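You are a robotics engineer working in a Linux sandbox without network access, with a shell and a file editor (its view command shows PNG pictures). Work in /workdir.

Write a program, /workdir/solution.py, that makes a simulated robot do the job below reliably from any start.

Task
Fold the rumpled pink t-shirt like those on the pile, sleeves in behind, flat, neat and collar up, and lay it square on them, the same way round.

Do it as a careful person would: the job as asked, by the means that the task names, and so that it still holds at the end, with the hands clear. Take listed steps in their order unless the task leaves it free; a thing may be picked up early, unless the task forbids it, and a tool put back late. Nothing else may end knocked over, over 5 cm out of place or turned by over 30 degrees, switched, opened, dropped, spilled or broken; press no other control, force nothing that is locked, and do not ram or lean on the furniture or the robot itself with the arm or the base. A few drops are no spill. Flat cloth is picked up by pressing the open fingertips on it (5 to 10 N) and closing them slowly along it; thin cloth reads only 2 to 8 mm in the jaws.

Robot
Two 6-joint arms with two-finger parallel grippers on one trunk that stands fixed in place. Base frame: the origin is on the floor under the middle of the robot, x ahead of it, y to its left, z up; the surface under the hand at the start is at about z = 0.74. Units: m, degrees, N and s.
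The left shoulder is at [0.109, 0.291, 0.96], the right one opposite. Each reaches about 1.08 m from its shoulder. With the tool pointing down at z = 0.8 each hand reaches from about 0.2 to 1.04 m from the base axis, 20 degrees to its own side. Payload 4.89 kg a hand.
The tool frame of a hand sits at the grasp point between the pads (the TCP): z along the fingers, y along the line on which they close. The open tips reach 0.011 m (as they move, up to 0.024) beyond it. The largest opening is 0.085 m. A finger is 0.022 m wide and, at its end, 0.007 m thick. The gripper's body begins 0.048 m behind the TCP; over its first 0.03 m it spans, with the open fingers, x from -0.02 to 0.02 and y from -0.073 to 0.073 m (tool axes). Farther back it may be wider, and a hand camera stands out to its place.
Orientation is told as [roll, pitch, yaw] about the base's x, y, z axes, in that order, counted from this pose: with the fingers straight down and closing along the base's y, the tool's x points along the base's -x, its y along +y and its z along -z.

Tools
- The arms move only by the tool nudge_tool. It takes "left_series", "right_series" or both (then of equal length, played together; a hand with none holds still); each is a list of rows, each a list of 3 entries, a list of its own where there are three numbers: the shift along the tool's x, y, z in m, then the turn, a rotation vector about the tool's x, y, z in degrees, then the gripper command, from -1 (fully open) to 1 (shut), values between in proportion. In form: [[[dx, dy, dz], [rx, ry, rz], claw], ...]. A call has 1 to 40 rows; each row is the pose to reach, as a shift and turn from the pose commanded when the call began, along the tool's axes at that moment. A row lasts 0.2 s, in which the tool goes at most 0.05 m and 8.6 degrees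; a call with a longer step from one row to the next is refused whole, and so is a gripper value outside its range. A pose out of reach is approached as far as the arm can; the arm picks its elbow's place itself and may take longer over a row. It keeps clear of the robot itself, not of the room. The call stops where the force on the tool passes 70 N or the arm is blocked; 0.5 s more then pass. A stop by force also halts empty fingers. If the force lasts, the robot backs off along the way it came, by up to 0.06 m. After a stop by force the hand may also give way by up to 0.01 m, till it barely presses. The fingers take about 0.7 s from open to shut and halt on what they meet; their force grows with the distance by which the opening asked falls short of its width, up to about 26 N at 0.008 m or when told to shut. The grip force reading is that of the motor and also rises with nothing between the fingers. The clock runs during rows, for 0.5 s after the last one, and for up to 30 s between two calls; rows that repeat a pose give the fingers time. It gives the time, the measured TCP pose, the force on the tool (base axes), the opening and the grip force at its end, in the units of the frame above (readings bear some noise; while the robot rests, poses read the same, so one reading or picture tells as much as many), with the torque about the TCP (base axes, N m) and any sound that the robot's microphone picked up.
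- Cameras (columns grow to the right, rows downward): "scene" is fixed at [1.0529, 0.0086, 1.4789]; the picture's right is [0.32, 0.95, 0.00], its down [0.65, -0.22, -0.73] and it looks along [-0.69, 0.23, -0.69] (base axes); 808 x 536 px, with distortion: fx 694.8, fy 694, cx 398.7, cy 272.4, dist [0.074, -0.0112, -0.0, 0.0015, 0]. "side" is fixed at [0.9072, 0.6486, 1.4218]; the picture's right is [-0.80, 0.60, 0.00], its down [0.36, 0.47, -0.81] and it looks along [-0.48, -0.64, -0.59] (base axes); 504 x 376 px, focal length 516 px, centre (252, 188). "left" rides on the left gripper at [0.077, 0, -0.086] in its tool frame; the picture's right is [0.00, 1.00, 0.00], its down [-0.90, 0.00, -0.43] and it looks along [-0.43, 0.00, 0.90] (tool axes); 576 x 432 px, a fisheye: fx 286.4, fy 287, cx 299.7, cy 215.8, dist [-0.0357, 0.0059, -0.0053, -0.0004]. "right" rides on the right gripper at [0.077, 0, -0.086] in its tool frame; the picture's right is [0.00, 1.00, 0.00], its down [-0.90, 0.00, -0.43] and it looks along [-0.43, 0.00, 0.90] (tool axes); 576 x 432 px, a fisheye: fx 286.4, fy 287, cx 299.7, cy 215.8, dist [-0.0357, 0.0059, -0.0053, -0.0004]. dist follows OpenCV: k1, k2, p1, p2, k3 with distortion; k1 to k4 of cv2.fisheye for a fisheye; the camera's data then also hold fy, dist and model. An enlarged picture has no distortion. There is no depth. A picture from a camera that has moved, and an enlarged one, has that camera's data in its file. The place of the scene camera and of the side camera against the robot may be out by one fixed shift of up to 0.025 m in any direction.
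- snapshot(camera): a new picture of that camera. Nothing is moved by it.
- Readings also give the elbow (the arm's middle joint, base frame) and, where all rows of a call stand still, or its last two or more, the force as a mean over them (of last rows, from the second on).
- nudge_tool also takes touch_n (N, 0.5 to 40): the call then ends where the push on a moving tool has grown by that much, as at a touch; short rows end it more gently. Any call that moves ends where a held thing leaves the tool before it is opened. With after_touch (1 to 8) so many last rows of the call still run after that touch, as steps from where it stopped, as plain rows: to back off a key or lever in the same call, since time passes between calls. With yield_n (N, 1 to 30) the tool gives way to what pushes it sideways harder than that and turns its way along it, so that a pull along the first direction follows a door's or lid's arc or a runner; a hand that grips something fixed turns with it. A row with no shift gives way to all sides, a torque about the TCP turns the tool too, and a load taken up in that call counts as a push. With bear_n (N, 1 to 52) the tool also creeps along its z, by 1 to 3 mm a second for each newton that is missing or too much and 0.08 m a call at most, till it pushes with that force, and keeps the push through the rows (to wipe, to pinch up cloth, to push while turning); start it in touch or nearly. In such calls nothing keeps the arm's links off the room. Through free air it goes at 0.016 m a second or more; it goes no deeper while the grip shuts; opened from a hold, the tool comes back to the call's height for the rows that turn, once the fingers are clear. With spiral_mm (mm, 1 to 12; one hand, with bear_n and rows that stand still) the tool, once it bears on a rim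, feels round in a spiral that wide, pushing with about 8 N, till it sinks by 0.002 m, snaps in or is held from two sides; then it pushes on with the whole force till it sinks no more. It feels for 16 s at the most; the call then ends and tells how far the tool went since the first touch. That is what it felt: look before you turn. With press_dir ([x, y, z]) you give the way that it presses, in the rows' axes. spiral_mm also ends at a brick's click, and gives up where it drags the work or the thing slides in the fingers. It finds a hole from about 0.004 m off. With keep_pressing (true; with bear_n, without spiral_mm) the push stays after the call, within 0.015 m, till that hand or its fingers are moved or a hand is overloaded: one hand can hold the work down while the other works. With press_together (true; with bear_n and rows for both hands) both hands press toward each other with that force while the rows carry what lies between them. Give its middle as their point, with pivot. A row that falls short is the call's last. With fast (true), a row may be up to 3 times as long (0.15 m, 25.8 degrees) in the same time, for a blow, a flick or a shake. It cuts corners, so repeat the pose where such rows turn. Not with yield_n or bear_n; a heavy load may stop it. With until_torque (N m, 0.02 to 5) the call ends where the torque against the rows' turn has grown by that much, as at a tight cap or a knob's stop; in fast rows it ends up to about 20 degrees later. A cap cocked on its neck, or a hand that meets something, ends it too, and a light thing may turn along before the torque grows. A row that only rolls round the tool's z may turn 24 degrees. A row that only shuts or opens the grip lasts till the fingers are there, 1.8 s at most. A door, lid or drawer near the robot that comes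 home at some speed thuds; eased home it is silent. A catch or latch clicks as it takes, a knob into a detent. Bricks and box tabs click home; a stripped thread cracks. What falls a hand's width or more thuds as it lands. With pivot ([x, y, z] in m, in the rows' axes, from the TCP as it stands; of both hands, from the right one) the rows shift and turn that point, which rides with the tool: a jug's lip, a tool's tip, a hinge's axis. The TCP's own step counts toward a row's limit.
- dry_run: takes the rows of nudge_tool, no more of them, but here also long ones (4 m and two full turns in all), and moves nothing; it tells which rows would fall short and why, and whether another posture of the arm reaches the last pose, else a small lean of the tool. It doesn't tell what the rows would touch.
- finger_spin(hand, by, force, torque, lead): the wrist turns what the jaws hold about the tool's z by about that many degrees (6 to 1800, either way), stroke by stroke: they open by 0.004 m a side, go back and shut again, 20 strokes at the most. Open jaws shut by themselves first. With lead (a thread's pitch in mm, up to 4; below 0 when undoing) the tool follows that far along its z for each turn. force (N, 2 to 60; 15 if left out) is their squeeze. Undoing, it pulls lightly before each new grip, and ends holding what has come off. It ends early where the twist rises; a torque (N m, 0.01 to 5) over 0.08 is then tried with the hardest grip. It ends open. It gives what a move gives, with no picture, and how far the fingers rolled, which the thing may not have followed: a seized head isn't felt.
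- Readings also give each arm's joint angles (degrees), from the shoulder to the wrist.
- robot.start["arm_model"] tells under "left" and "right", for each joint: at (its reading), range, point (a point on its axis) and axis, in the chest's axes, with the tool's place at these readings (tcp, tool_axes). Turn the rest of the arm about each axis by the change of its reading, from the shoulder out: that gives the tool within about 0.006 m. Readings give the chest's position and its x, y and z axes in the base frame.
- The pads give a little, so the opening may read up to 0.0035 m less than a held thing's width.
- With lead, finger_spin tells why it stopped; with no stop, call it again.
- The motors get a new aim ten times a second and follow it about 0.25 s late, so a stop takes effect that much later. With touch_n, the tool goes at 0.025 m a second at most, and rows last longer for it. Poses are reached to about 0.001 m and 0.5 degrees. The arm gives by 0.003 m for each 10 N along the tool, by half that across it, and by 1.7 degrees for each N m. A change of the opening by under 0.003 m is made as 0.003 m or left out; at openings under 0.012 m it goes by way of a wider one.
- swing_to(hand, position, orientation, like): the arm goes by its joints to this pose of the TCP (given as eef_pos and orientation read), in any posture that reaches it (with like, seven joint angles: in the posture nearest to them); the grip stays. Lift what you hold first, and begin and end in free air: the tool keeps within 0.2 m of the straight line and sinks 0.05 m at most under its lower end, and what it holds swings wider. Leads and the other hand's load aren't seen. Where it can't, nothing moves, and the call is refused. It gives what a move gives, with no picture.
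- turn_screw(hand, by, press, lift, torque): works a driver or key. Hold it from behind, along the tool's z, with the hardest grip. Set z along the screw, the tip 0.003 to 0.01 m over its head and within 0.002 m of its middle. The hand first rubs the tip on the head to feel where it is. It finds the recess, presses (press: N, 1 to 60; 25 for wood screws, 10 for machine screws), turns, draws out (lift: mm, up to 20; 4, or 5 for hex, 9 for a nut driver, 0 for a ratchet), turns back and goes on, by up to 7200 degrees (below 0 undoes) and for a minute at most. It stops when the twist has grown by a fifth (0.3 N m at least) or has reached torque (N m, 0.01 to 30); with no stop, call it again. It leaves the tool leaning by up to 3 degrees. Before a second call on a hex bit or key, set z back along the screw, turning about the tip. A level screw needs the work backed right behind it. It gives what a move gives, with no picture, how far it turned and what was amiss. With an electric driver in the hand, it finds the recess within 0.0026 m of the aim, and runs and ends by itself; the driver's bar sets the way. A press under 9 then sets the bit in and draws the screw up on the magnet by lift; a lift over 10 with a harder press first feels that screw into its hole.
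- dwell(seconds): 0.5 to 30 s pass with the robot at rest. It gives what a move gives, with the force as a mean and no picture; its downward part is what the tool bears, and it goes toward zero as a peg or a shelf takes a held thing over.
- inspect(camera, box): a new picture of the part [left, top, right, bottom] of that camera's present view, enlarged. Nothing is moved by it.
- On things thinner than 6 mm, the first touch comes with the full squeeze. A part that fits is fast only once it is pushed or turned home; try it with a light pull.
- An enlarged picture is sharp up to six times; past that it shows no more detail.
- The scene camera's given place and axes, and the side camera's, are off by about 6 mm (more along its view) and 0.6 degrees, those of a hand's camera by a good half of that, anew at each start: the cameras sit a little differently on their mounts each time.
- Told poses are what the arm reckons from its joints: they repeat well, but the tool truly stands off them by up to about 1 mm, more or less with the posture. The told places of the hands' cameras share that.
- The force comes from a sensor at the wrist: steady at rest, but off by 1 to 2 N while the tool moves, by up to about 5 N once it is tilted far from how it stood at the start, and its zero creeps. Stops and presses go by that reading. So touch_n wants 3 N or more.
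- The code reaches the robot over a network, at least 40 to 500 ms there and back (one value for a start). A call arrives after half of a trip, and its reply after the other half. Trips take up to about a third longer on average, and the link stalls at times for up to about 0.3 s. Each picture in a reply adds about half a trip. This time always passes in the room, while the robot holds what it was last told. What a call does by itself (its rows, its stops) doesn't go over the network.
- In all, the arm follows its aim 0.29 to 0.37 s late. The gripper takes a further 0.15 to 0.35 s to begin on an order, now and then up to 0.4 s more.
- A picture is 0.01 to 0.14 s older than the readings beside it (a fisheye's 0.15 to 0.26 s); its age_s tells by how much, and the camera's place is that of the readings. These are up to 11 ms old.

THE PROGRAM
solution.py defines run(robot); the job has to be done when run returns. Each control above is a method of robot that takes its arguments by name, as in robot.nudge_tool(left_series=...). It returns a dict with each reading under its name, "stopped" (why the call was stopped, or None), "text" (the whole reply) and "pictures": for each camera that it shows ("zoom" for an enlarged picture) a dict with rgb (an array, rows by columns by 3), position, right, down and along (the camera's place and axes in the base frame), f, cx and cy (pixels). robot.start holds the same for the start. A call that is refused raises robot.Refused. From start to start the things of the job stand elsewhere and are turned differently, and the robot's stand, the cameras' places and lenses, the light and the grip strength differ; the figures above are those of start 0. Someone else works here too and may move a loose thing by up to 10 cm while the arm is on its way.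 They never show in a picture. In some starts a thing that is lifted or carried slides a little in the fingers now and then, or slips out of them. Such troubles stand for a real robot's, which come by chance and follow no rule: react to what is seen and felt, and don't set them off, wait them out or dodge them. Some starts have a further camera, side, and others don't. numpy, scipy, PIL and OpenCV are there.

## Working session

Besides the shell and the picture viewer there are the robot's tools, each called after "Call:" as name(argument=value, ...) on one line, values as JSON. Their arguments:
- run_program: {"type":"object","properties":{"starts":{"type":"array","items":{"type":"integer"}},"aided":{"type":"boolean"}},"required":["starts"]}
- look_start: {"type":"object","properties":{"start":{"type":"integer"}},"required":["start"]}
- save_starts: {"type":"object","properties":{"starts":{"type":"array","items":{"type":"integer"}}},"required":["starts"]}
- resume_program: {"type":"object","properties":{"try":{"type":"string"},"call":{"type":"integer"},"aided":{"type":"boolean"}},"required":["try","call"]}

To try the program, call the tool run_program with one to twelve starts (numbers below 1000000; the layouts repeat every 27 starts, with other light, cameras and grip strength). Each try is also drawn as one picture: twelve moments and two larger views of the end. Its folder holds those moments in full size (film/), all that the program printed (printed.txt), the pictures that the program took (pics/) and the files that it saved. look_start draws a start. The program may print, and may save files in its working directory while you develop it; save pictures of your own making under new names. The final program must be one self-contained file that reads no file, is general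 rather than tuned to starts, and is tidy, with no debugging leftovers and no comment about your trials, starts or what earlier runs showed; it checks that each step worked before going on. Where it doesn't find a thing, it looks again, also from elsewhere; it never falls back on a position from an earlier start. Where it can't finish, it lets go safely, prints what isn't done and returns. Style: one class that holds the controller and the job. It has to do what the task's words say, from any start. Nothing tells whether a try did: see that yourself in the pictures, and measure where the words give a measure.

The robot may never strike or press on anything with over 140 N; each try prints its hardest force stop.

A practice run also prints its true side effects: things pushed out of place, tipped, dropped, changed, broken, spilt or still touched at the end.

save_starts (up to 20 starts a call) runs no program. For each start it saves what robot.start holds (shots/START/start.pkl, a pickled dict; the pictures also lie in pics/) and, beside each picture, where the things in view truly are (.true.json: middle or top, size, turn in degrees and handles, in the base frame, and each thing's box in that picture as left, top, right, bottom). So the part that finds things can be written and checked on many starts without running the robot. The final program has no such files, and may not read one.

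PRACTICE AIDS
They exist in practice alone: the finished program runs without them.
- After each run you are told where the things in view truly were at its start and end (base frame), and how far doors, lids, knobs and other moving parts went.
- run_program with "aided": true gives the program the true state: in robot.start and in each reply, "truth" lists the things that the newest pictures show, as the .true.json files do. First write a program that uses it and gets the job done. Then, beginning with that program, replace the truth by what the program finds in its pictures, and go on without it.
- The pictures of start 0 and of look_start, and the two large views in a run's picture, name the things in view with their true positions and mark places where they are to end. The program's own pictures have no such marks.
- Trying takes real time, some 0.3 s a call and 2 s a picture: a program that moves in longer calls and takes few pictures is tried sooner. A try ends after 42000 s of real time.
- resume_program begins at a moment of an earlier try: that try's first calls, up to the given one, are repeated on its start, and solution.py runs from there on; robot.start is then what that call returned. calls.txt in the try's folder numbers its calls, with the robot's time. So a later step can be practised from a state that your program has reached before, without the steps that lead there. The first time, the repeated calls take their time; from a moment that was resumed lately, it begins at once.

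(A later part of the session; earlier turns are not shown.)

Call:
run_program(starts=[16848,3970,68501,719420,574377,337318,57573,720453,222574,738977,943992,20867])

```text
start 16848: the program ran to its end; ended at 473 s after 225 calls; force stops 0; side effects: none; picture: runs/033_start16848/film.png
truly, at the start (base frame, m): pink t-shirt middle [0.562, 0.148, 0.77], its own corners (two of the hem, then the upper outer ends) [[0.533, 0.171, 0.741], [0.562, 0.222, 0.742], [0.531, 0.193, 0.763], [0.594, 0.137, 0.741]], the middle of its top edge [0.615, 0.196, 0.742], 21% lying open; folded pink t-shirt middle [0.6, 0.517, 0.771], turned -88.0 degrees; folded pink t-shirt middle [0.599, 0.509, 0.75], turned -91.0 degrees
truly, at the end (base frame, m): pink t-shirt middle [0.589, 0.515, 0.794], its own corners (two of the hem, then the upper outer ends) [[0.694, 0.542, 0.791], [0.683, 0.497, 0.792], [0.591, 0.512, 0.791], [0.618, 0.468, 0.79]], the middle of its top edge [0.703, 0.519, 0.783], 26% lying open; folded pink t-shirt middle [0.6, 0.517, 0.771], turned -88.0 degrees; folded pink t-shirt middle [0.599, 0.509, 0.75], turned -91.0 degrees; star pane middle [0.797, 0.547, 0.798], turned 90.0 degrees; house pane middle [0.797, 0.663, 0.798], turned 90.0 degrees; moon pane middle [0.883, 0.547, 0.798], turned 90.0 degrees; pane rack middle [0.84, 0.605, 0.751], turned 90.0 degrees; tree pane middle [0.883, 0.663, 0.798], turned 90.0 degrees
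Starting again, as a side of the shirt is not straight
The shirt lies folded on the pile.

start 3970: the program ran to its end; ended at 260 s after 116 calls; force stops 0; side effects: none; picture: runs/033_start3970/film.png
truly, at the start (base frame, m): pink t-shirt middle [0.712, 0.228, 0.77], its own corners (two of the hem, then the upper outer ends) [[0.676, 0.232, 0.741], [0.672, 0.291, 0.742], [0.662, 0.25, 0.763], [0.746, 0.236, 0.741]], the middle of its top edge [0.731, 0.298, 0.743], 21% lying open; folded pink t-shirt middle [0.668, 0.578, 0.771], turned -78.0 degrees; folded pink t-shirt middle [0.67, 0.576, 0.75], turned -81.0 degrees
truly, at the end (base frame, m): pink t-shirt middle [0.663, 0.58, 0.796], its own corners (two of the hem, then the upper outer ends) [[0.754, 0.616, 0.789], [0.762, 0.558, 0.79], [0.689, 0.629, 0.802], [0.668, 0.556, 0.788]], the middle of its top edge [0.773, 0.591, 0.783], 26% lying open; folded pink t-shirt middle [0.668, 0.578, 0.771], turned -78.0 degrees; folded pink t-shirt middle [0.67, 0.576, 0.75], turned -81.0 degrees; star pane middle [0.847, 0.597, 0.798], turned 90.0 degrees; house pane middle [0.847, 0.713, 0.798], turned 90.0 degrees; moon pane middle [0.933, 0.597, 0.798], turned 90.0 degrees; pane rack middle [0.89, 0.655, 0.751], turned 90.0 degrees; tree pane middle [0.933, 0.713, 0.798], turned 90.0 degrees
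The shirt lies folded on the pile.

start 68501: the program ran to its end; ended at 347 s after 152 calls; force stops 0; side effects: none; picture: runs/033_start68501/film.png
truly, at the start (base frame, m): pink t-shirt middle [0.709, -0.049, 0.77], its own corners (two of the hem, then the upper outer ends) [[0.673, -0.044, 0.741], [0.673, 0.015, 0.742], [0.66, -0.025, 0.763], [0.743, -0.044, 0.741]], the middle of its top edge [0.731, 0.019, 0.743], 21% lying open; folded pink t-shirt middle [0.725, 0.391, 0.771], turned -94.0 degrees; folded pink t-shirt middle [0.723, 0.379, 0.75], turned -97.0 degrees
truly, at the end (base frame, m): pink t-shirt middle [0.716, 0.386, 0.795], its own corners (two of the hem, then the upper outer ends) [[0.82, 0.391, 0.792], [0.819, 0.332, 0.788], [0.71, 0.379, 0.795], [0.731, 0.347, 0.791]], the middle of its top edge [0.82, 0.388, 0.797], 26% lying open; folded pink t-shirt middle [0.725, 0.391, 0.771], turned -94.0 degrees; star pane middle [0.897, 0.397, 0.798], turned 90.0 degrees; folded pink t-shirt middle [0.723, 0.379, 0.75], turned -97.0 degrees; house pane middle [0.897, 0.513, 0.798], turned 90.0 degrees; moon pane middle [0.983, 0.397, 0.798], turned 90.0 degrees; pane rack middle [0.94, 0.455, 0.751], turned 90.0 degrees; tree pane middle [0.983, 0.513, 0.798], turned 90.0 degrees; leaflet middle [0.646, 0.72, 0.873], turned 90.0 degrees
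The shirt lies folded on the pile.

start 719420: the program ran to its end; ended at 287 s after 116 calls; force stops 0; side effects: none; picture: runs/033_start719420/film.png
truly, at the start (base frame, m): pink t-shirt middle [0.425, -0.061, 0.77], its own corners (two of the hem, then the upper outer ends) [[0.392, -0.044, 0.741], [0.41, 0.012, 0.742], [0.386, -0.023, 0.763], [0.459, -0.066, 0.741]], the middle of its top edge [0.467, -0.003, 0.743], 21% lying open; star pane middle [0.597, 0.347, 0.798], turned 90.0 degrees; moon pane middle [0.683, 0.347, 0.798], turned 90.0 degrees; house pane middle [0.597, 0.463, 0.798], turned 90.0 degrees; pane rack middle [0.64, 0.405, 0.751], turned 90.0 degrees; tree pane middle [0.683, 0.463, 0.798], turned 90.0 degrees; folded pink t-shirt middle [0.381, 0.322, 0.771], turned -89.0 degrees; folded pink t-shirt middle [0.38, 0.314, 0.75], turned -92.0 degrees
truly, at the end (base frame, m): pink t-shirt middle [0.369, 0.325, 0.796], its own corners (two of the hem, then the upper outer ends) [[0.455, 0.362, 0.785], [0.453, 0.294, 0.783], [0.402, 0.364, 0.808], [0.379, 0.31, 0.787]], the middle of its top edge [0.486, 0.314, 0.783], 28% lying open; folded pink t-shirt middle [0.381, 0.322, 0.771], turned -89.0 degrees; folded pink t-shirt middle [0.38, 0.314, 0.75], turned -92.0 degrees; star pane middle [0.597, 0.347, 0.798], turned 90.0 degrees; house pane middle [0.597, 0.463, 0.798], turned 90.0 degrees; moon pane middle [0.683, 0.347, 0.798], turned 90.0 degrees; pane rack middle [0.64, 0.405, 0.751], turned 90.0 degrees; tree pane middle [0.683, 0.463, 0.798], turned 90.0 degrees; leaflet middle [0.346, 0.67, 0.873], turned 90.0 degrees
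The shirt lies folded on the pile.

start 574377: the program ran to its end; ended at 241 s after 116 calls; force stops 0; side effects: none; picture: runs/033_start574377/film.png
truly, at the start (base frame, m): pink t-shirt middle [0.663, -0.023, 0.77], its own corners (two of the hem, then the upper outer ends) [[0.628, -0.01, 0.741], [0.64, 0.047, 0.742], [0.62, 0.011, 0.763], [0.697, -0.024, 0.741]], the middle of its top edge [0.698, 0.039, 0.743], 21% lying open; folded pink t-shirt middle [0.624, 0.359, 0.771], turned -81.0 degrees; folded pink t-shirt middle [0.626, 0.356, 0.75], turned -83.0 degrees; star pane middle [0.797, 0.397, 0.798], turned 90.0 degrees; moon pane middle [0.883, 0.397, 0.798], turned 90.0 degrees; house pane middle [0.797, 0.513, 0.798], turned 90.0 degrees; pane rack middle [0.84, 0.455, 0.751], turned 90.0 degrees; tree pane middle [0.883, 0.513, 0.798], turned 90.0 degrees
truly, at the end (base frame, m): pink t-shirt middle [0.614, 0.355, 0.795], its own corners (two of the hem, then the upper outer ends) [[0.717, 0.453, 0.781], [0.705, 0.324, 0.789], [0.636, 0.401, 0.8], [0.64, 0.308, 0.8]], the middle of its top edge [0.728, 0.376, 0.783], 27% lying open; folded pink t-shirt middle [0.624, 0.359, 0.771], turned -81.0 degrees; folded pink t-shirt middle [0.626, 0.356, 0.75], turned -83.0 degrees; star pane middle [0.797, 0.397, 0.798], turned 90.0 degrees; house pane middle [0.797, 0.513, 0.798], turned 90.0 degrees; moon pane middle [0.883, 0.397, 0.798], turned 90.0 degrees; pane rack middle [0.84, 0.455, 0.751], turned 90.0 degrees; tree pane middle [0.883, 0.513, 0.798], turned 90.0 degrees
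The shirt lies folded on the pile.

start 337318: the program ran to its end; ended at 266 s after 116 calls; force stops 0; side effects: none; picture: runs/033_start337318/film.png
truly, at the start (base frame, m): pink t-shirt middle [0.676, 0.039, 0.77], its own corners (two of the hem, then the upper outer ends) [[0.649, 0.063, 0.741], [0.681, 0.113, 0.742], [0.649, 0.086, 0.763], [0.707, 0.025, 0.741]], the middle of its top edge [0.732, 0.084, 0.743], 21% lying open; star pane middle [0.797, 0.447, 0.798], turned 90.0 degrees; folded pink t-shirt middle [0.628, 0.336, 0.771], turned -88.0 degrees; house pane middle [0.797, 0.563, 0.798], turned 90.0 degrees; folded pink t-shirt middle [0.627, 0.328, 0.75], turned -91.0 degrees; moon pane middle [0.883, 0.447, 0.798], turned 90.0 degrees; pane rack middle [0.84, 0.505, 0.751], turned 90.0 degrees; tree pane middle [0.883, 0.563, 0.798], turned 90.0 degrees; leaflet middle [0.546, 0.77, 0.873], turned 90.0 degrees
truly, at the end (base frame, m): pink t-shirt middle [0.625, 0.331, 0.794], its own corners (two of the hem, then the upper outer ends) [[0.721, 0.363, 0.791], [0.718, 0.298, 0.786], [0.651, 0.339, 0.802], [0.642, 0.294, 0.791]], the middle of its top edge [0.742, 0.323, 0.783], 28% lying open; folded pink t-shirt middle [0.628, 0.336, 0.771], turned -88.0 degrees; folded pink t-shirt middle [0.627, 0.328, 0.75], turned -91.0 degrees; star pane middle [0.797, 0.447, 0.798], turned 90.0 degrees; moon pane middle [0.883, 0.447, 0.798], turned 90.0 degrees; house pane middle [0.797, 0.563, 0.798], turned 90.0 degrees; pane rack middle [0.84, 0.505, 0.751], turned 90.0 degrees; tree pane middle [0.883, 0.563, 0.798], turned 90.0 degrees
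The shirt lies folded on the pile.

start 57573: the program ran to its end; ended at 264 s after 116 calls; force stops 0; side effects: none; picture: runs/033_start57573/film.png
truly, at the start (base frame, m): pink t-shirt middle [0.446, -0.036, 0.77], its own corners (two of the hem, then the upper outer ends) [[0.414, -0.018, 0.741], [0.434, 0.037, 0.742], [0.408, 0.004, 0.763], [0.479, -0.042, 0.741]], the middle of its top edge [0.49, 0.02, 0.743], 21% lying open; folded pink t-shirt middle [0.477, 0.326, 0.771], turned -85.0 degrees; folded pink t-shirt middle [0.479, 0.32, 0.75], turned -87.0 degrees; star pane middle [0.647, 0.397, 0.798], turned 90.0 degrees; moon pane middle [0.733, 0.397, 0.798], turned 90.0 degrees; house pane middle [0.647, 0.513, 0.798], turned 90.0 degrees; pane rack middle [0.69, 0.455, 0.751], turned 90.0 degrees
truly, at the end (base frame, m): pink t-shirt middle [0.468, 0.33, 0.795], its own corners (two of the hem, then the upper outer ends) [[0.554, 0.362, 0.8], [0.547, 0.287, 0.786], [0.483, 0.357, 0.805], [0.498, 0.315, 0.787]], the middle of its top edge [0.588, 0.347, 0.782], 28% lying open; folded pink t-shirt middle [0.477, 0.326, 0.771], turned -85.0 degrees; folded pink t-shirt middle [0.479, 0.32, 0.75], turned -87.0 degrees; star pane middle [0.647, 0.397, 0.798], turned 90.0 degrees; moon pane middle [0.733, 0.397, 0.798], turned 90.0 degrees; house pane middle [0.647, 0.513, 0.798], turned 90.0 degrees; pane rack middle [0.69, 0.455, 0.751], turned 90.0 degrees; tree pane middle [0.733, 0.513, 0.798], turned 90.0 degrees
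The shirt lies folded on the pile.

start 720453: the program ran to its end; ended at 263 s after 116 calls; force stops 0; side effects: none; picture: runs/033_start720453/film.png
truly, at the start (base frame, m): pink t-shirt middle [0.602, 0.146, 0.77], its own corners (two of the hem, then the upper outer ends) [[0.566, 0.144, 0.741], [0.553, 0.201, 0.742], [0.549, 0.16, 0.763], [0.634, 0.159, 0.741]], the middle of its top edge [0.61, 0.218, 0.742], 21% lying open; folded pink t-shirt middle [0.615, 0.458, 0.771], turned -75.0 degrees; folded pink t-shirt middle [0.617, 0.456, 0.75], turned -78.0 degrees; star pane middle [0.797, 0.547, 0.798], turned 90.0 degrees; house pane middle [0.797, 0.663, 0.798], turned 90.0 degrees; moon pane middle [0.883, 0.547, 0.798], turned 90.0 degrees; pane rack middle [0.84, 0.605, 0.751], turned 90.0 degrees; tree pane middle [0.883, 0.663, 0.798], turned 90.0 degrees
truly, at the end (base frame, m): pink t-shirt middle [0.613, 0.457, 0.793], its own corners (two of the hem, then the upper outer ends) [[0.698, 0.521, 0.788], [0.709, 0.449, 0.786], [0.664, 0.515, 0.797], [0.621, 0.444, 0.788]], the middle of its top edge [0.726, 0.487, 0.781], 29% lying open; folded pink t-shirt middle [0.615, 0.458, 0.771], turned -75.0 degrees; folded pink t-shirt middle [0.617, 0.456, 0.75], turned -78.0 degrees; star pane middle [0.797, 0.547, 0.798], turned 90.0 degrees; moon pane middle [0.883, 0.547, 0.798], turned 90.0 degrees; house pane middle [0.797, 0.663, 0.798], turned 90.0 degrees; pane rack middle [0.84, 0.605, 0.751], turned 90.0 degrees
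The shirt lies folded on the pile.

start 222574: the program ran to its end; ended at 252 s after 116 calls; force stops 0; side effects: none; picture: runs/033_start222574/film.png
truly, at the start (base frame, m): pink t-shirt middle [0.617, 0.163, 0.77], its own corners (two of the hem, then the upper outer ends) [[0.587, 0.183, 0.741], [0.61, 0.237, 0.742], [0.582, 0.206, 0.763], [0.65, 0.155, 0.741]], the middle of its top edge [0.665, 0.217, 0.743], 21% lying open; folded pink t-shirt middle [0.665, 0.411, 0.771], turned -90.0 degrees; folded pink t-shirt middle [0.664, 0.401, 0.75], turned -93.0 degrees; star pane middle [0.847, 0.497, 0.798], turned 90.0 degrees; house pane middle [0.847, 0.613, 0.798], turned 90.0 degrees
truly, at the end (base frame, m): pink t-shirt middle [0.65, 0.42, 0.795], its own corners (two of the hem, then the upper outer ends) [[0.748, 0.469, 0.784], [0.737, 0.392, 0.791], [0.682, 0.465, 0.802], [0.67, 0.368, 0.793]], the middle of its top edge [0.766, 0.429, 0.783], 26% lying open; folded pink t-shirt middle [0.665, 0.411, 0.771], turned -90.0 degrees; folded pink t-shirt middle [0.664, 0.401, 0.75], turned -93.0 degrees; star pane middle [0.847, 0.497, 0.798], turned 90.0 degrees; moon pane middle [0.933, 0.497, 0.798], turned 90.0 degrees; house pane middle [0.847, 0.613, 0.798], turned 90.0 degrees; pane rack middle [0.89, 0.555, 0.751], turned 90.0 degrees; tree pane middle [0.933, 0.613, 0.798], turned 90.0 degrees
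The shirt lies folded on the pile.

start 738977: the program ran to its end; ended at 693 s after 284 calls; force stops 0; side effects: none; picture: runs/033_start738977/film.png
truly, at the start (base frame, m): pink t-shirt middle [0.797, 0.055, 0.77], its own corners (two of the hem, then the upper outer ends) [[0.761, 0.053, 0.741], [0.748, 0.11, 0.742], [0.744, 0.069, 0.763], [0.829, 0.068, 0.741]], the middle of its top edge [0.805, 0.126, 0.743], 21% lying open; folded pink t-shirt middle [0.758, 0.369, 0.771], turned -91.0 degrees; folded pink t-shirt middle [0.757, 0.359, 0.75], turned -94.0 degrees; star pane middle [0.947, 0.447, 0.798], turned 90.0 degrees; house pane middle [0.947, 0.563, 0.798], turned 90.0 degrees
truly, at the end (base frame, m): pink t-shirt middle [0.744, 0.369, 0.794], its own corners (two of the hem, then the upper outer ends) [[0.866, 0.424, 0.79], [0.853, 0.33, 0.794], [0.748, 0.391, 0.805], [0.74, 0.376, 0.787]], the middle of its top edge [0.847, 0.369, 0.788], 26% lying open; folded pink t-shirt middle [0.758, 0.369, 0.771], turned -91.0 degrees; folded pink t-shirt middle [0.757, 0.359, 0.75], turned -94.0 degrees; star pane middle [0.947, 0.447, 0.798], turned 90.0 degrees; moon pane middle [1.033, 0.447, 0.798], turned 90.0 degrees; house pane middle [0.947, 0.563, 0.798], turned 90.0 degrees; pane rack middle [0.99, 0.505, 0.751], turned 90.0 degrees; tree pane middle [1.033, 0.563, 0.798], turned 90.0 degrees
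Starting again, as the shirt does not lie square on the pile
Starting again, as the shirt slipped out of a hand
The shirt lies folded on the pile.

start 943992: the program ran to its end; ended at 519 s after 240 calls; force stops 0; side effects: none; picture: runs/033_start943992/film.png
truly, at the start (base frame, m): pink t-shirt middle [0.466, -0.105, 0.77], its own corners (two of the hem, then the upper outer ends) [[0.433, -0.089, 0.741], [0.449, -0.033, 0.742], [0.427, -0.067, 0.763], [0.5, -0.109, 0.741]], the middle of its top edge [0.507, -0.046, 0.743], 21% lying open; star pane middle [0.597, 0.247, 0.798], turned 90.0 degrees; moon pane middle [0.683, 0.247, 0.798], turned 90.0 degrees; folded pink t-shirt middle [0.425, 0.221, 0.771], turned -84.0 degrees; folded pink t-shirt middle [0.427, 0.216, 0.75], turned -87.0 degrees; house pane middle [0.597, 0.363, 0.798], turned 90.0 degrees; pane rack middle [0.64, 0.305, 0.751], turned 90.0 degrees; tree pane middle [0.683, 0.363, 0.798], turned 90.0 degrees
truly, at the end (base frame, m): pink t-shirt middle [0.41, 0.221, 0.795], its own corners (two of the hem, then the upper outer ends) [[0.495, 0.274, 0.791], [0.5, 0.189, 0.787], [0.451, 0.253, 0.793], [0.408, 0.21, 0.8]], the middle of its top edge [0.529, 0.243, 0.783], 28% lying open; folded pink t-shirt middle [0.425, 0.221, 0.771], turned -84.0 degrees; folded pink t-shirt middle [0.427, 0.216, 0.75], turned -87.0 degrees; star pane middle [0.597, 0.247, 0.798], turned 90.0 degrees; house pane middle [0.597, 0.363, 0.798], turned 90.0 degrees; moon pane middle [0.683, 0.247, 0.798], turned 90.0 degrees; pane rack middle [0.64, 0.305, 0.751], turned 90.0 degrees; tree pane middle [0.683, 0.363, 0.798], turned 90.0 degrees
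Starting again, as the shirt does not lie square on the pile
The shirt lies folded on the pile.

start 20867: the program ran to its end; ended at 238 s after 116 calls; force stops 0; side effects: none; picture: runs/033_start20867/film.png
truly, at the start (base frame, m): pink t-shirt middle [0.652, 0.118, 0.77], its own corners (two of the hem, then the upper outer ends) [[0.624, 0.142, 0.741], [0.654, 0.192, 0.742], [0.623, 0.164, 0.763], [0.684, 0.105, 0.741]], the middle of its top edge [0.706, 0.165, 0.743], 21% lying open; folded pink t-shirt middle [0.66, 0.525, 0.771], turned -91.0 degrees; folded pink t-shirt middle [0.659, 0.515, 0.75], turned -94.0 degrees; star pane middle [0.847, 0.547, 0.798], turned 90.0 degrees
truly, at the end (base frame, m): pink t-shirt middle [0.644, 0.522, 0.793], its own corners (two of the hem, then the upper outer ends) [[0.764, 0.558, 0.787], [0.747, 0.492, 0.792], [0.668, 0.561, 0.795], [0.664, 0.483, 0.791]], the middle of its top edge [0.755, 0.527, 0.792], 27% lying open; folded pink t-shirt middle [0.66, 0.525, 0.771], turned -91.0 degrees; folded pink t-shirt middle [0.659, 0.515, 0.75], turned -94.0 degrees; star pane middle [0.847, 0.547, 0.798], turned 90.0 degrees; house pane middle [0.847, 0.663, 0.798], turned 90.0 degrees; moon pane middle [0.933, 0.547, 0.798], turned 90.0 degrees; pane rack middle [0.89, 0.605, 0.751], turned 90.0 degrees; tree pane middle [0.933, 0.663, 0.798], turned 90.0 degrees
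The shirt lies folded on the pile.
```

```bash
cd /workdir && ls runs | tail -14 && cmp solution.py dev/final_033.py && python3 dev/fin3.py runs/033_* && python3 dev/pang.py runs/033_*
```

```text
031_start990757
032_start124108
033_start16848
033_start20867
033_start222574
033_start337318
033_start3970
033_start574377
033_start57573
033_start68501
033_start719420
033_start720453
033_start738977
033_start943992
16848 beyond far/left/near/right [16, -10, -1, 16] print shift (13-2j)
16848 beyond far/left/near/right [2, -6, 3, -1] print shift (4-1j)
20867 beyond far/left/near/right [-4, 7, 3, 1] print shift (-13-0j)
222574 beyond far/left/near/right [0, 8, 6, -2] print shift (3+9j)
337318 beyond far/left/near/right [12, -4, -4, 12] print shift (13-2j)
3970 beyond far/left/near/right [5, -4, -2, 2] print shift (8+2j)
574377 beyond far/left/near/right [1, 2, 2, 6] print shift (2+1j)
57573 beyond far/left/near/right [5, 9, 2, -4] print shift (13+10j)
68501 beyond far/left/near/right [0, 0, -4, 0] print shift (-5-0j)
719420 beyond far/left/near/right [2, -4, 4, 2] print shift (10-4j)
720453 beyond far/left/near/right [10, -1, -2, 7] print shift (15-5j)
738977 beyond far/left/near/right [-2, 4, 9, -2] print shift (-20+9j)
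738977 beyond far/left/near/right [-4, 1, 1, -3] print shift (-8-4j)
943992 beyond far/left/near/right [1, 0, 7, 2] print shift (9-4j)
943992 beyond far/left/near/right [1, 3, 5, 4] print shift (6+6j)
033 16848 print n 1488 1429 ecc 0.47 0.38 before vs axis 31.6 turn 0.8 outline turn -1.1
033 16848 print n 1517 1420 ecc 0.47 0.41 before vs axis 30.1 turn -2.4 outline turn -1.3
033 20867 print n 1303 1220 ecc 0.47 0.45 before vs axis 30.7 turn 0.3 outline turn 0.2
033 222574 print n 1388 1379 ecc 0.47 0.43 before vs axis 31.1 turn 4.8 outline turn -2.4
033 337318 print n 1379 1197 ecc 0.48 0.43 before vs axis 31.7 turn -3.3 outline turn -2.3
033 3970 print n 1359 1274 ecc 0.48 0.50 before vs axis 31.3 turn -1.3 outline turn 0.2
033 574377 print n 1337 1329 ecc 0.47 0.48 before vs axis 31.2 turn 4.8 outline turn 0.7
033 57573 print n 1380 1276 ecc 0.47 0.47 before vs axis 30.5 turn -0.8 outline turn 0.0
033 68501 print n 1433 1282 ecc 0.47 0.47 before vs axis 30.6 turn 1.0 outline turn 0.7
033 719420 print n 1249 1168 ecc 0.48 0.48 before vs axis 32.0 turn -6.7 outline turn -2.2
033 720453 print n 1268 1266 ecc 0.47 0.45 before vs axis 30.9 turn 2.9 outline turn -0.6
033 738977 print n 1354 1260 ecc 0.47 0.50 before vs axis 30.6 turn -5.3 outline turn -3.5
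033 738977 print n 1443 1280 ecc 0.47 0.44 before vs axis 31.6 turn 3.2 outline turn 1.2
033 943992 print n 1321 1019 ecc 0.47 0.46 before vs axis 30.1 turn -13.1 outline turn -0.4
033 943992 print n 1272 1280 ecc 0.46 0.47 before vs axis 30.8 turn 0.6 outline turn 0.3
```

View /workdir/pics/a.png

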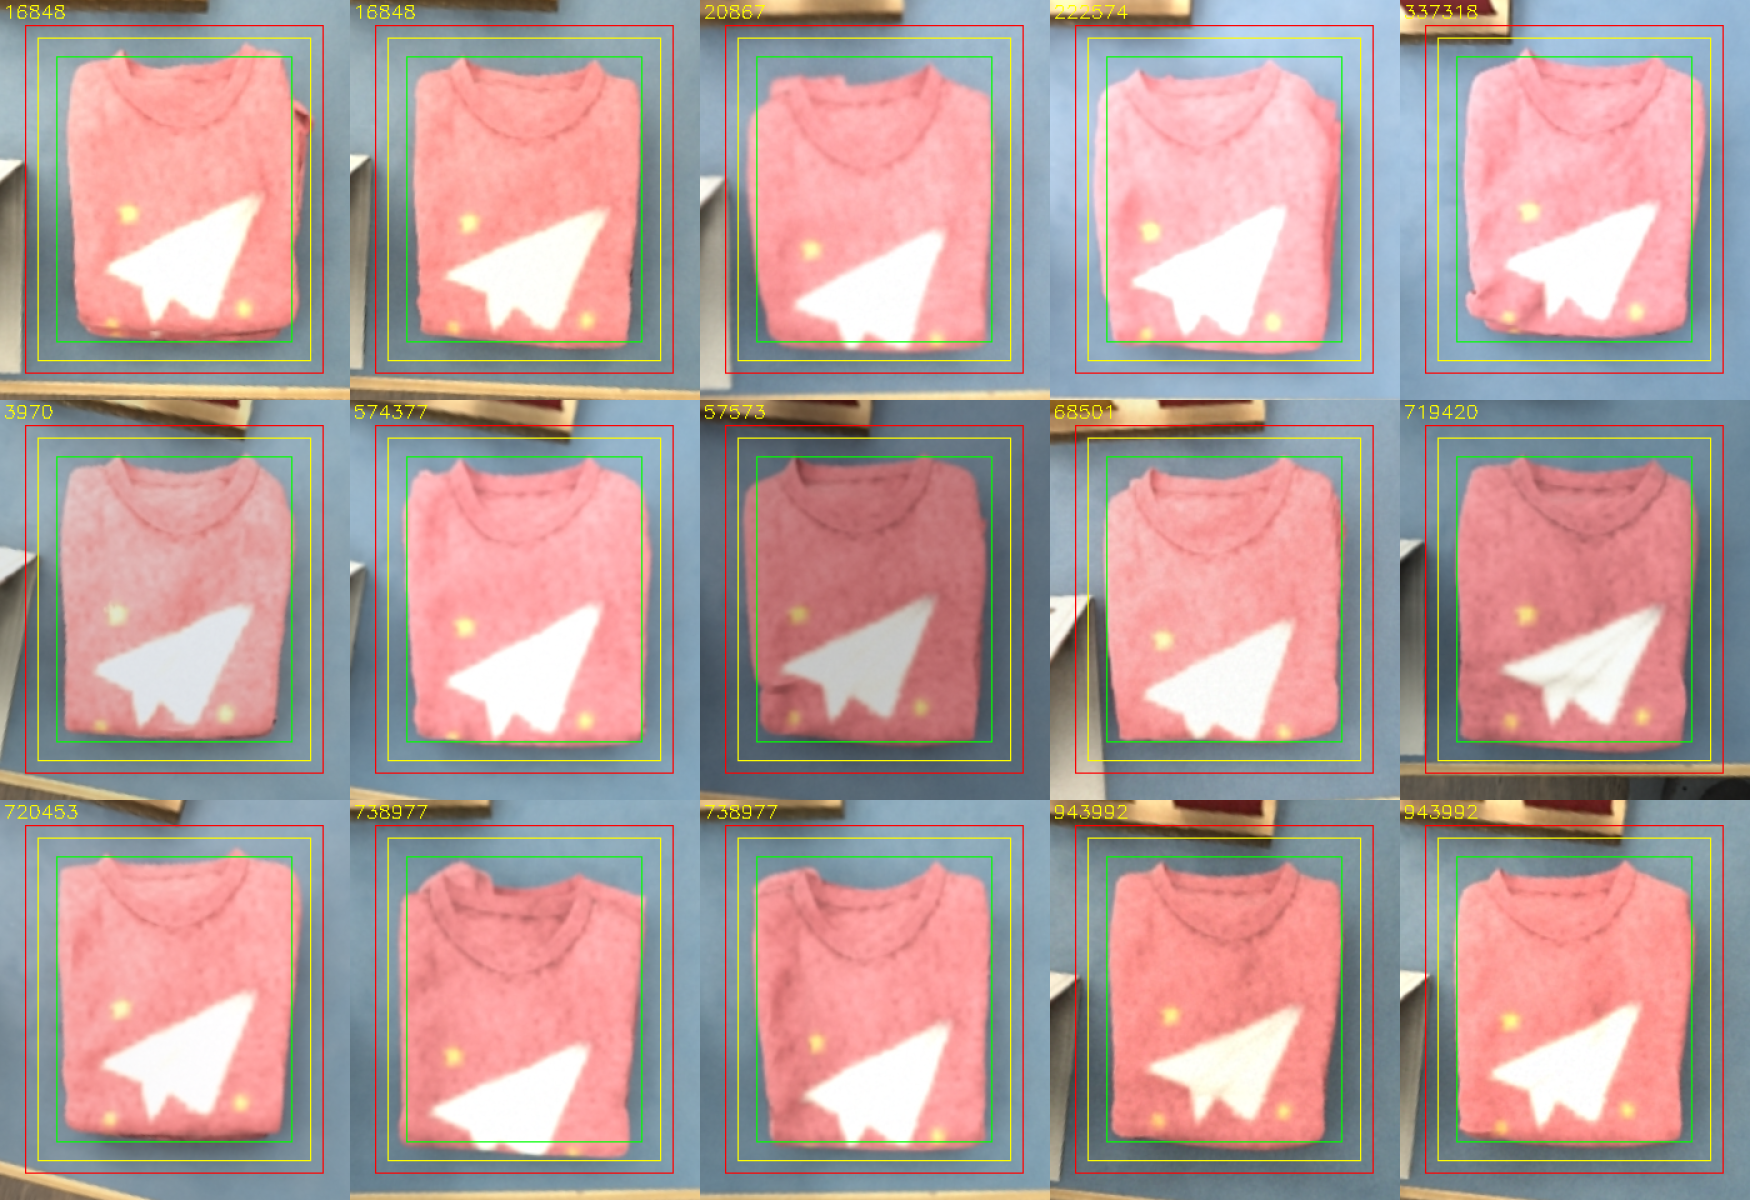

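```bash
cd /workdir && cat dev/fin3.py; ls runs/033_start738977 runs/033_start738977/film; for d in runs/033_*; do echo == $d; cat $d/printed.txt | tail -8; done
```

```text
"""Final piles of runs of the final build, in the frame of the pile as seen before."""
import sys,glob,json,numpy as np,cv2; sys.path.insert(0,'/workdir/dev'); from mont import mont; from stages import m
def load(f):
    p=json.load(open(f)); p={k:np.array(v) if isinstance(v,list) else v for k,v in p.items()}; p['position']=p['position']-[0,0,.74]; p['rgb']=cv2.imread(f[:-4]+'png')[...,::-1].copy(); return p
ims=[]
for r in sys.argv[1:]:
    n=int(r.split('start')[1]); T=[t for f in glob.glob('shots/%d/pics/*.true.json'%(n%27)) for t in json.load(open(f))['things'] if t['name'].startswith('folded') and t['centre'][2]>.76][0]; pc=complex(*T['centre'][:2])
    P=[load(f) for f in sorted(glob.glob(r+'/pics/*_left.json'))]; P=[p for p in P[1:] if abs(p['position'][2]-.42)<.03]; I=[i for i in range(1,len(P)-1) if m.dot(m.plane(P[i]['right']),m.plane(P[i-1]['right']))<-.2 and m.dot(m.plane(P[i]['right']),m.plane(P[i+1]['right']))<-.2]
    for k in [i-1 for i in I]:
        b=m.read_pile(P[k],pc,.042); a=m.read_pile(P[k+2],pc,.068); g=m.make_grid(-.16-.14j,.16+.14j,.001)
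        ways=b.axis*np.array([1,1j,-1,-1j])
        print(n,'beyond far/left/near/right',[round(1000*(m.dot(a.ring,w).max()-m.dot(b.ring,w).max())) for w in ways],'print shift',np.round(1000*(a.print.mean()-b.print.mean())/b.axis))
        im=m.top_view(P[k+2],b.middle+b.axis*(g.at+.004),.055).copy()
        for e,col in ((0,(0,255,0)),(15,(255,255,0)),(25,(255,0,0))): cv2.rectangle(im,(140-94-e,160-114-e),(140+94+e,160+114+e),col,1)
        im=im[::-1,::-1,::-1].copy(); cv2.putText(im,str(n),(2,14),0,.5,(0,255,255)); ims.append(im)
mont([ims[i:i+5] for i in range(0,len(ims),5)],'/workdir/pics/a.png',400)
runs/033_start738977:
calls.txt
film
film.png
pics
printed.txt
solution.py

runs/033_start738977/film:
00_0s.png
01_23s.png
02_58s.png
03_85s.png
04_110s.png
05_162s.png
06_204s.png
07_286s.png
08_364s.png
09_452s.png
10_623s.png
11_693s.png
== runs/033_start16848
Starting again, as a side of the shirt is not straight
The shirt lies folded on the pile.
== runs/033_start20867
The shirt lies folded on the pile.
== runs/033_start222574
The shirt lies folded on the pile.
== runs/033_start337318
The shirt lies folded on the pile.
== runs/033_start3970
The shirt lies folded on the pile.
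== runs/033_start574377
The shirt lies folded on the pile.
== runs/033_start57573
The shirt lies folded on the pile.
== runs/033_start68501
The shirt lies folded on the pile.
== runs/033_start719420
The shirt lies folded on the pile.
== runs/033_start720453
The shirt lies folded on the pile.
== runs/033_start738977
Starting again, as the shirt does not lie square on the pile
Starting again, as the shirt slipped out of a hand
The shirt lies folded on the pile.
== runs/033_start943992
Starting again, as the shirt does not lie square on the pile
The shirt lies folded on the pile.
```

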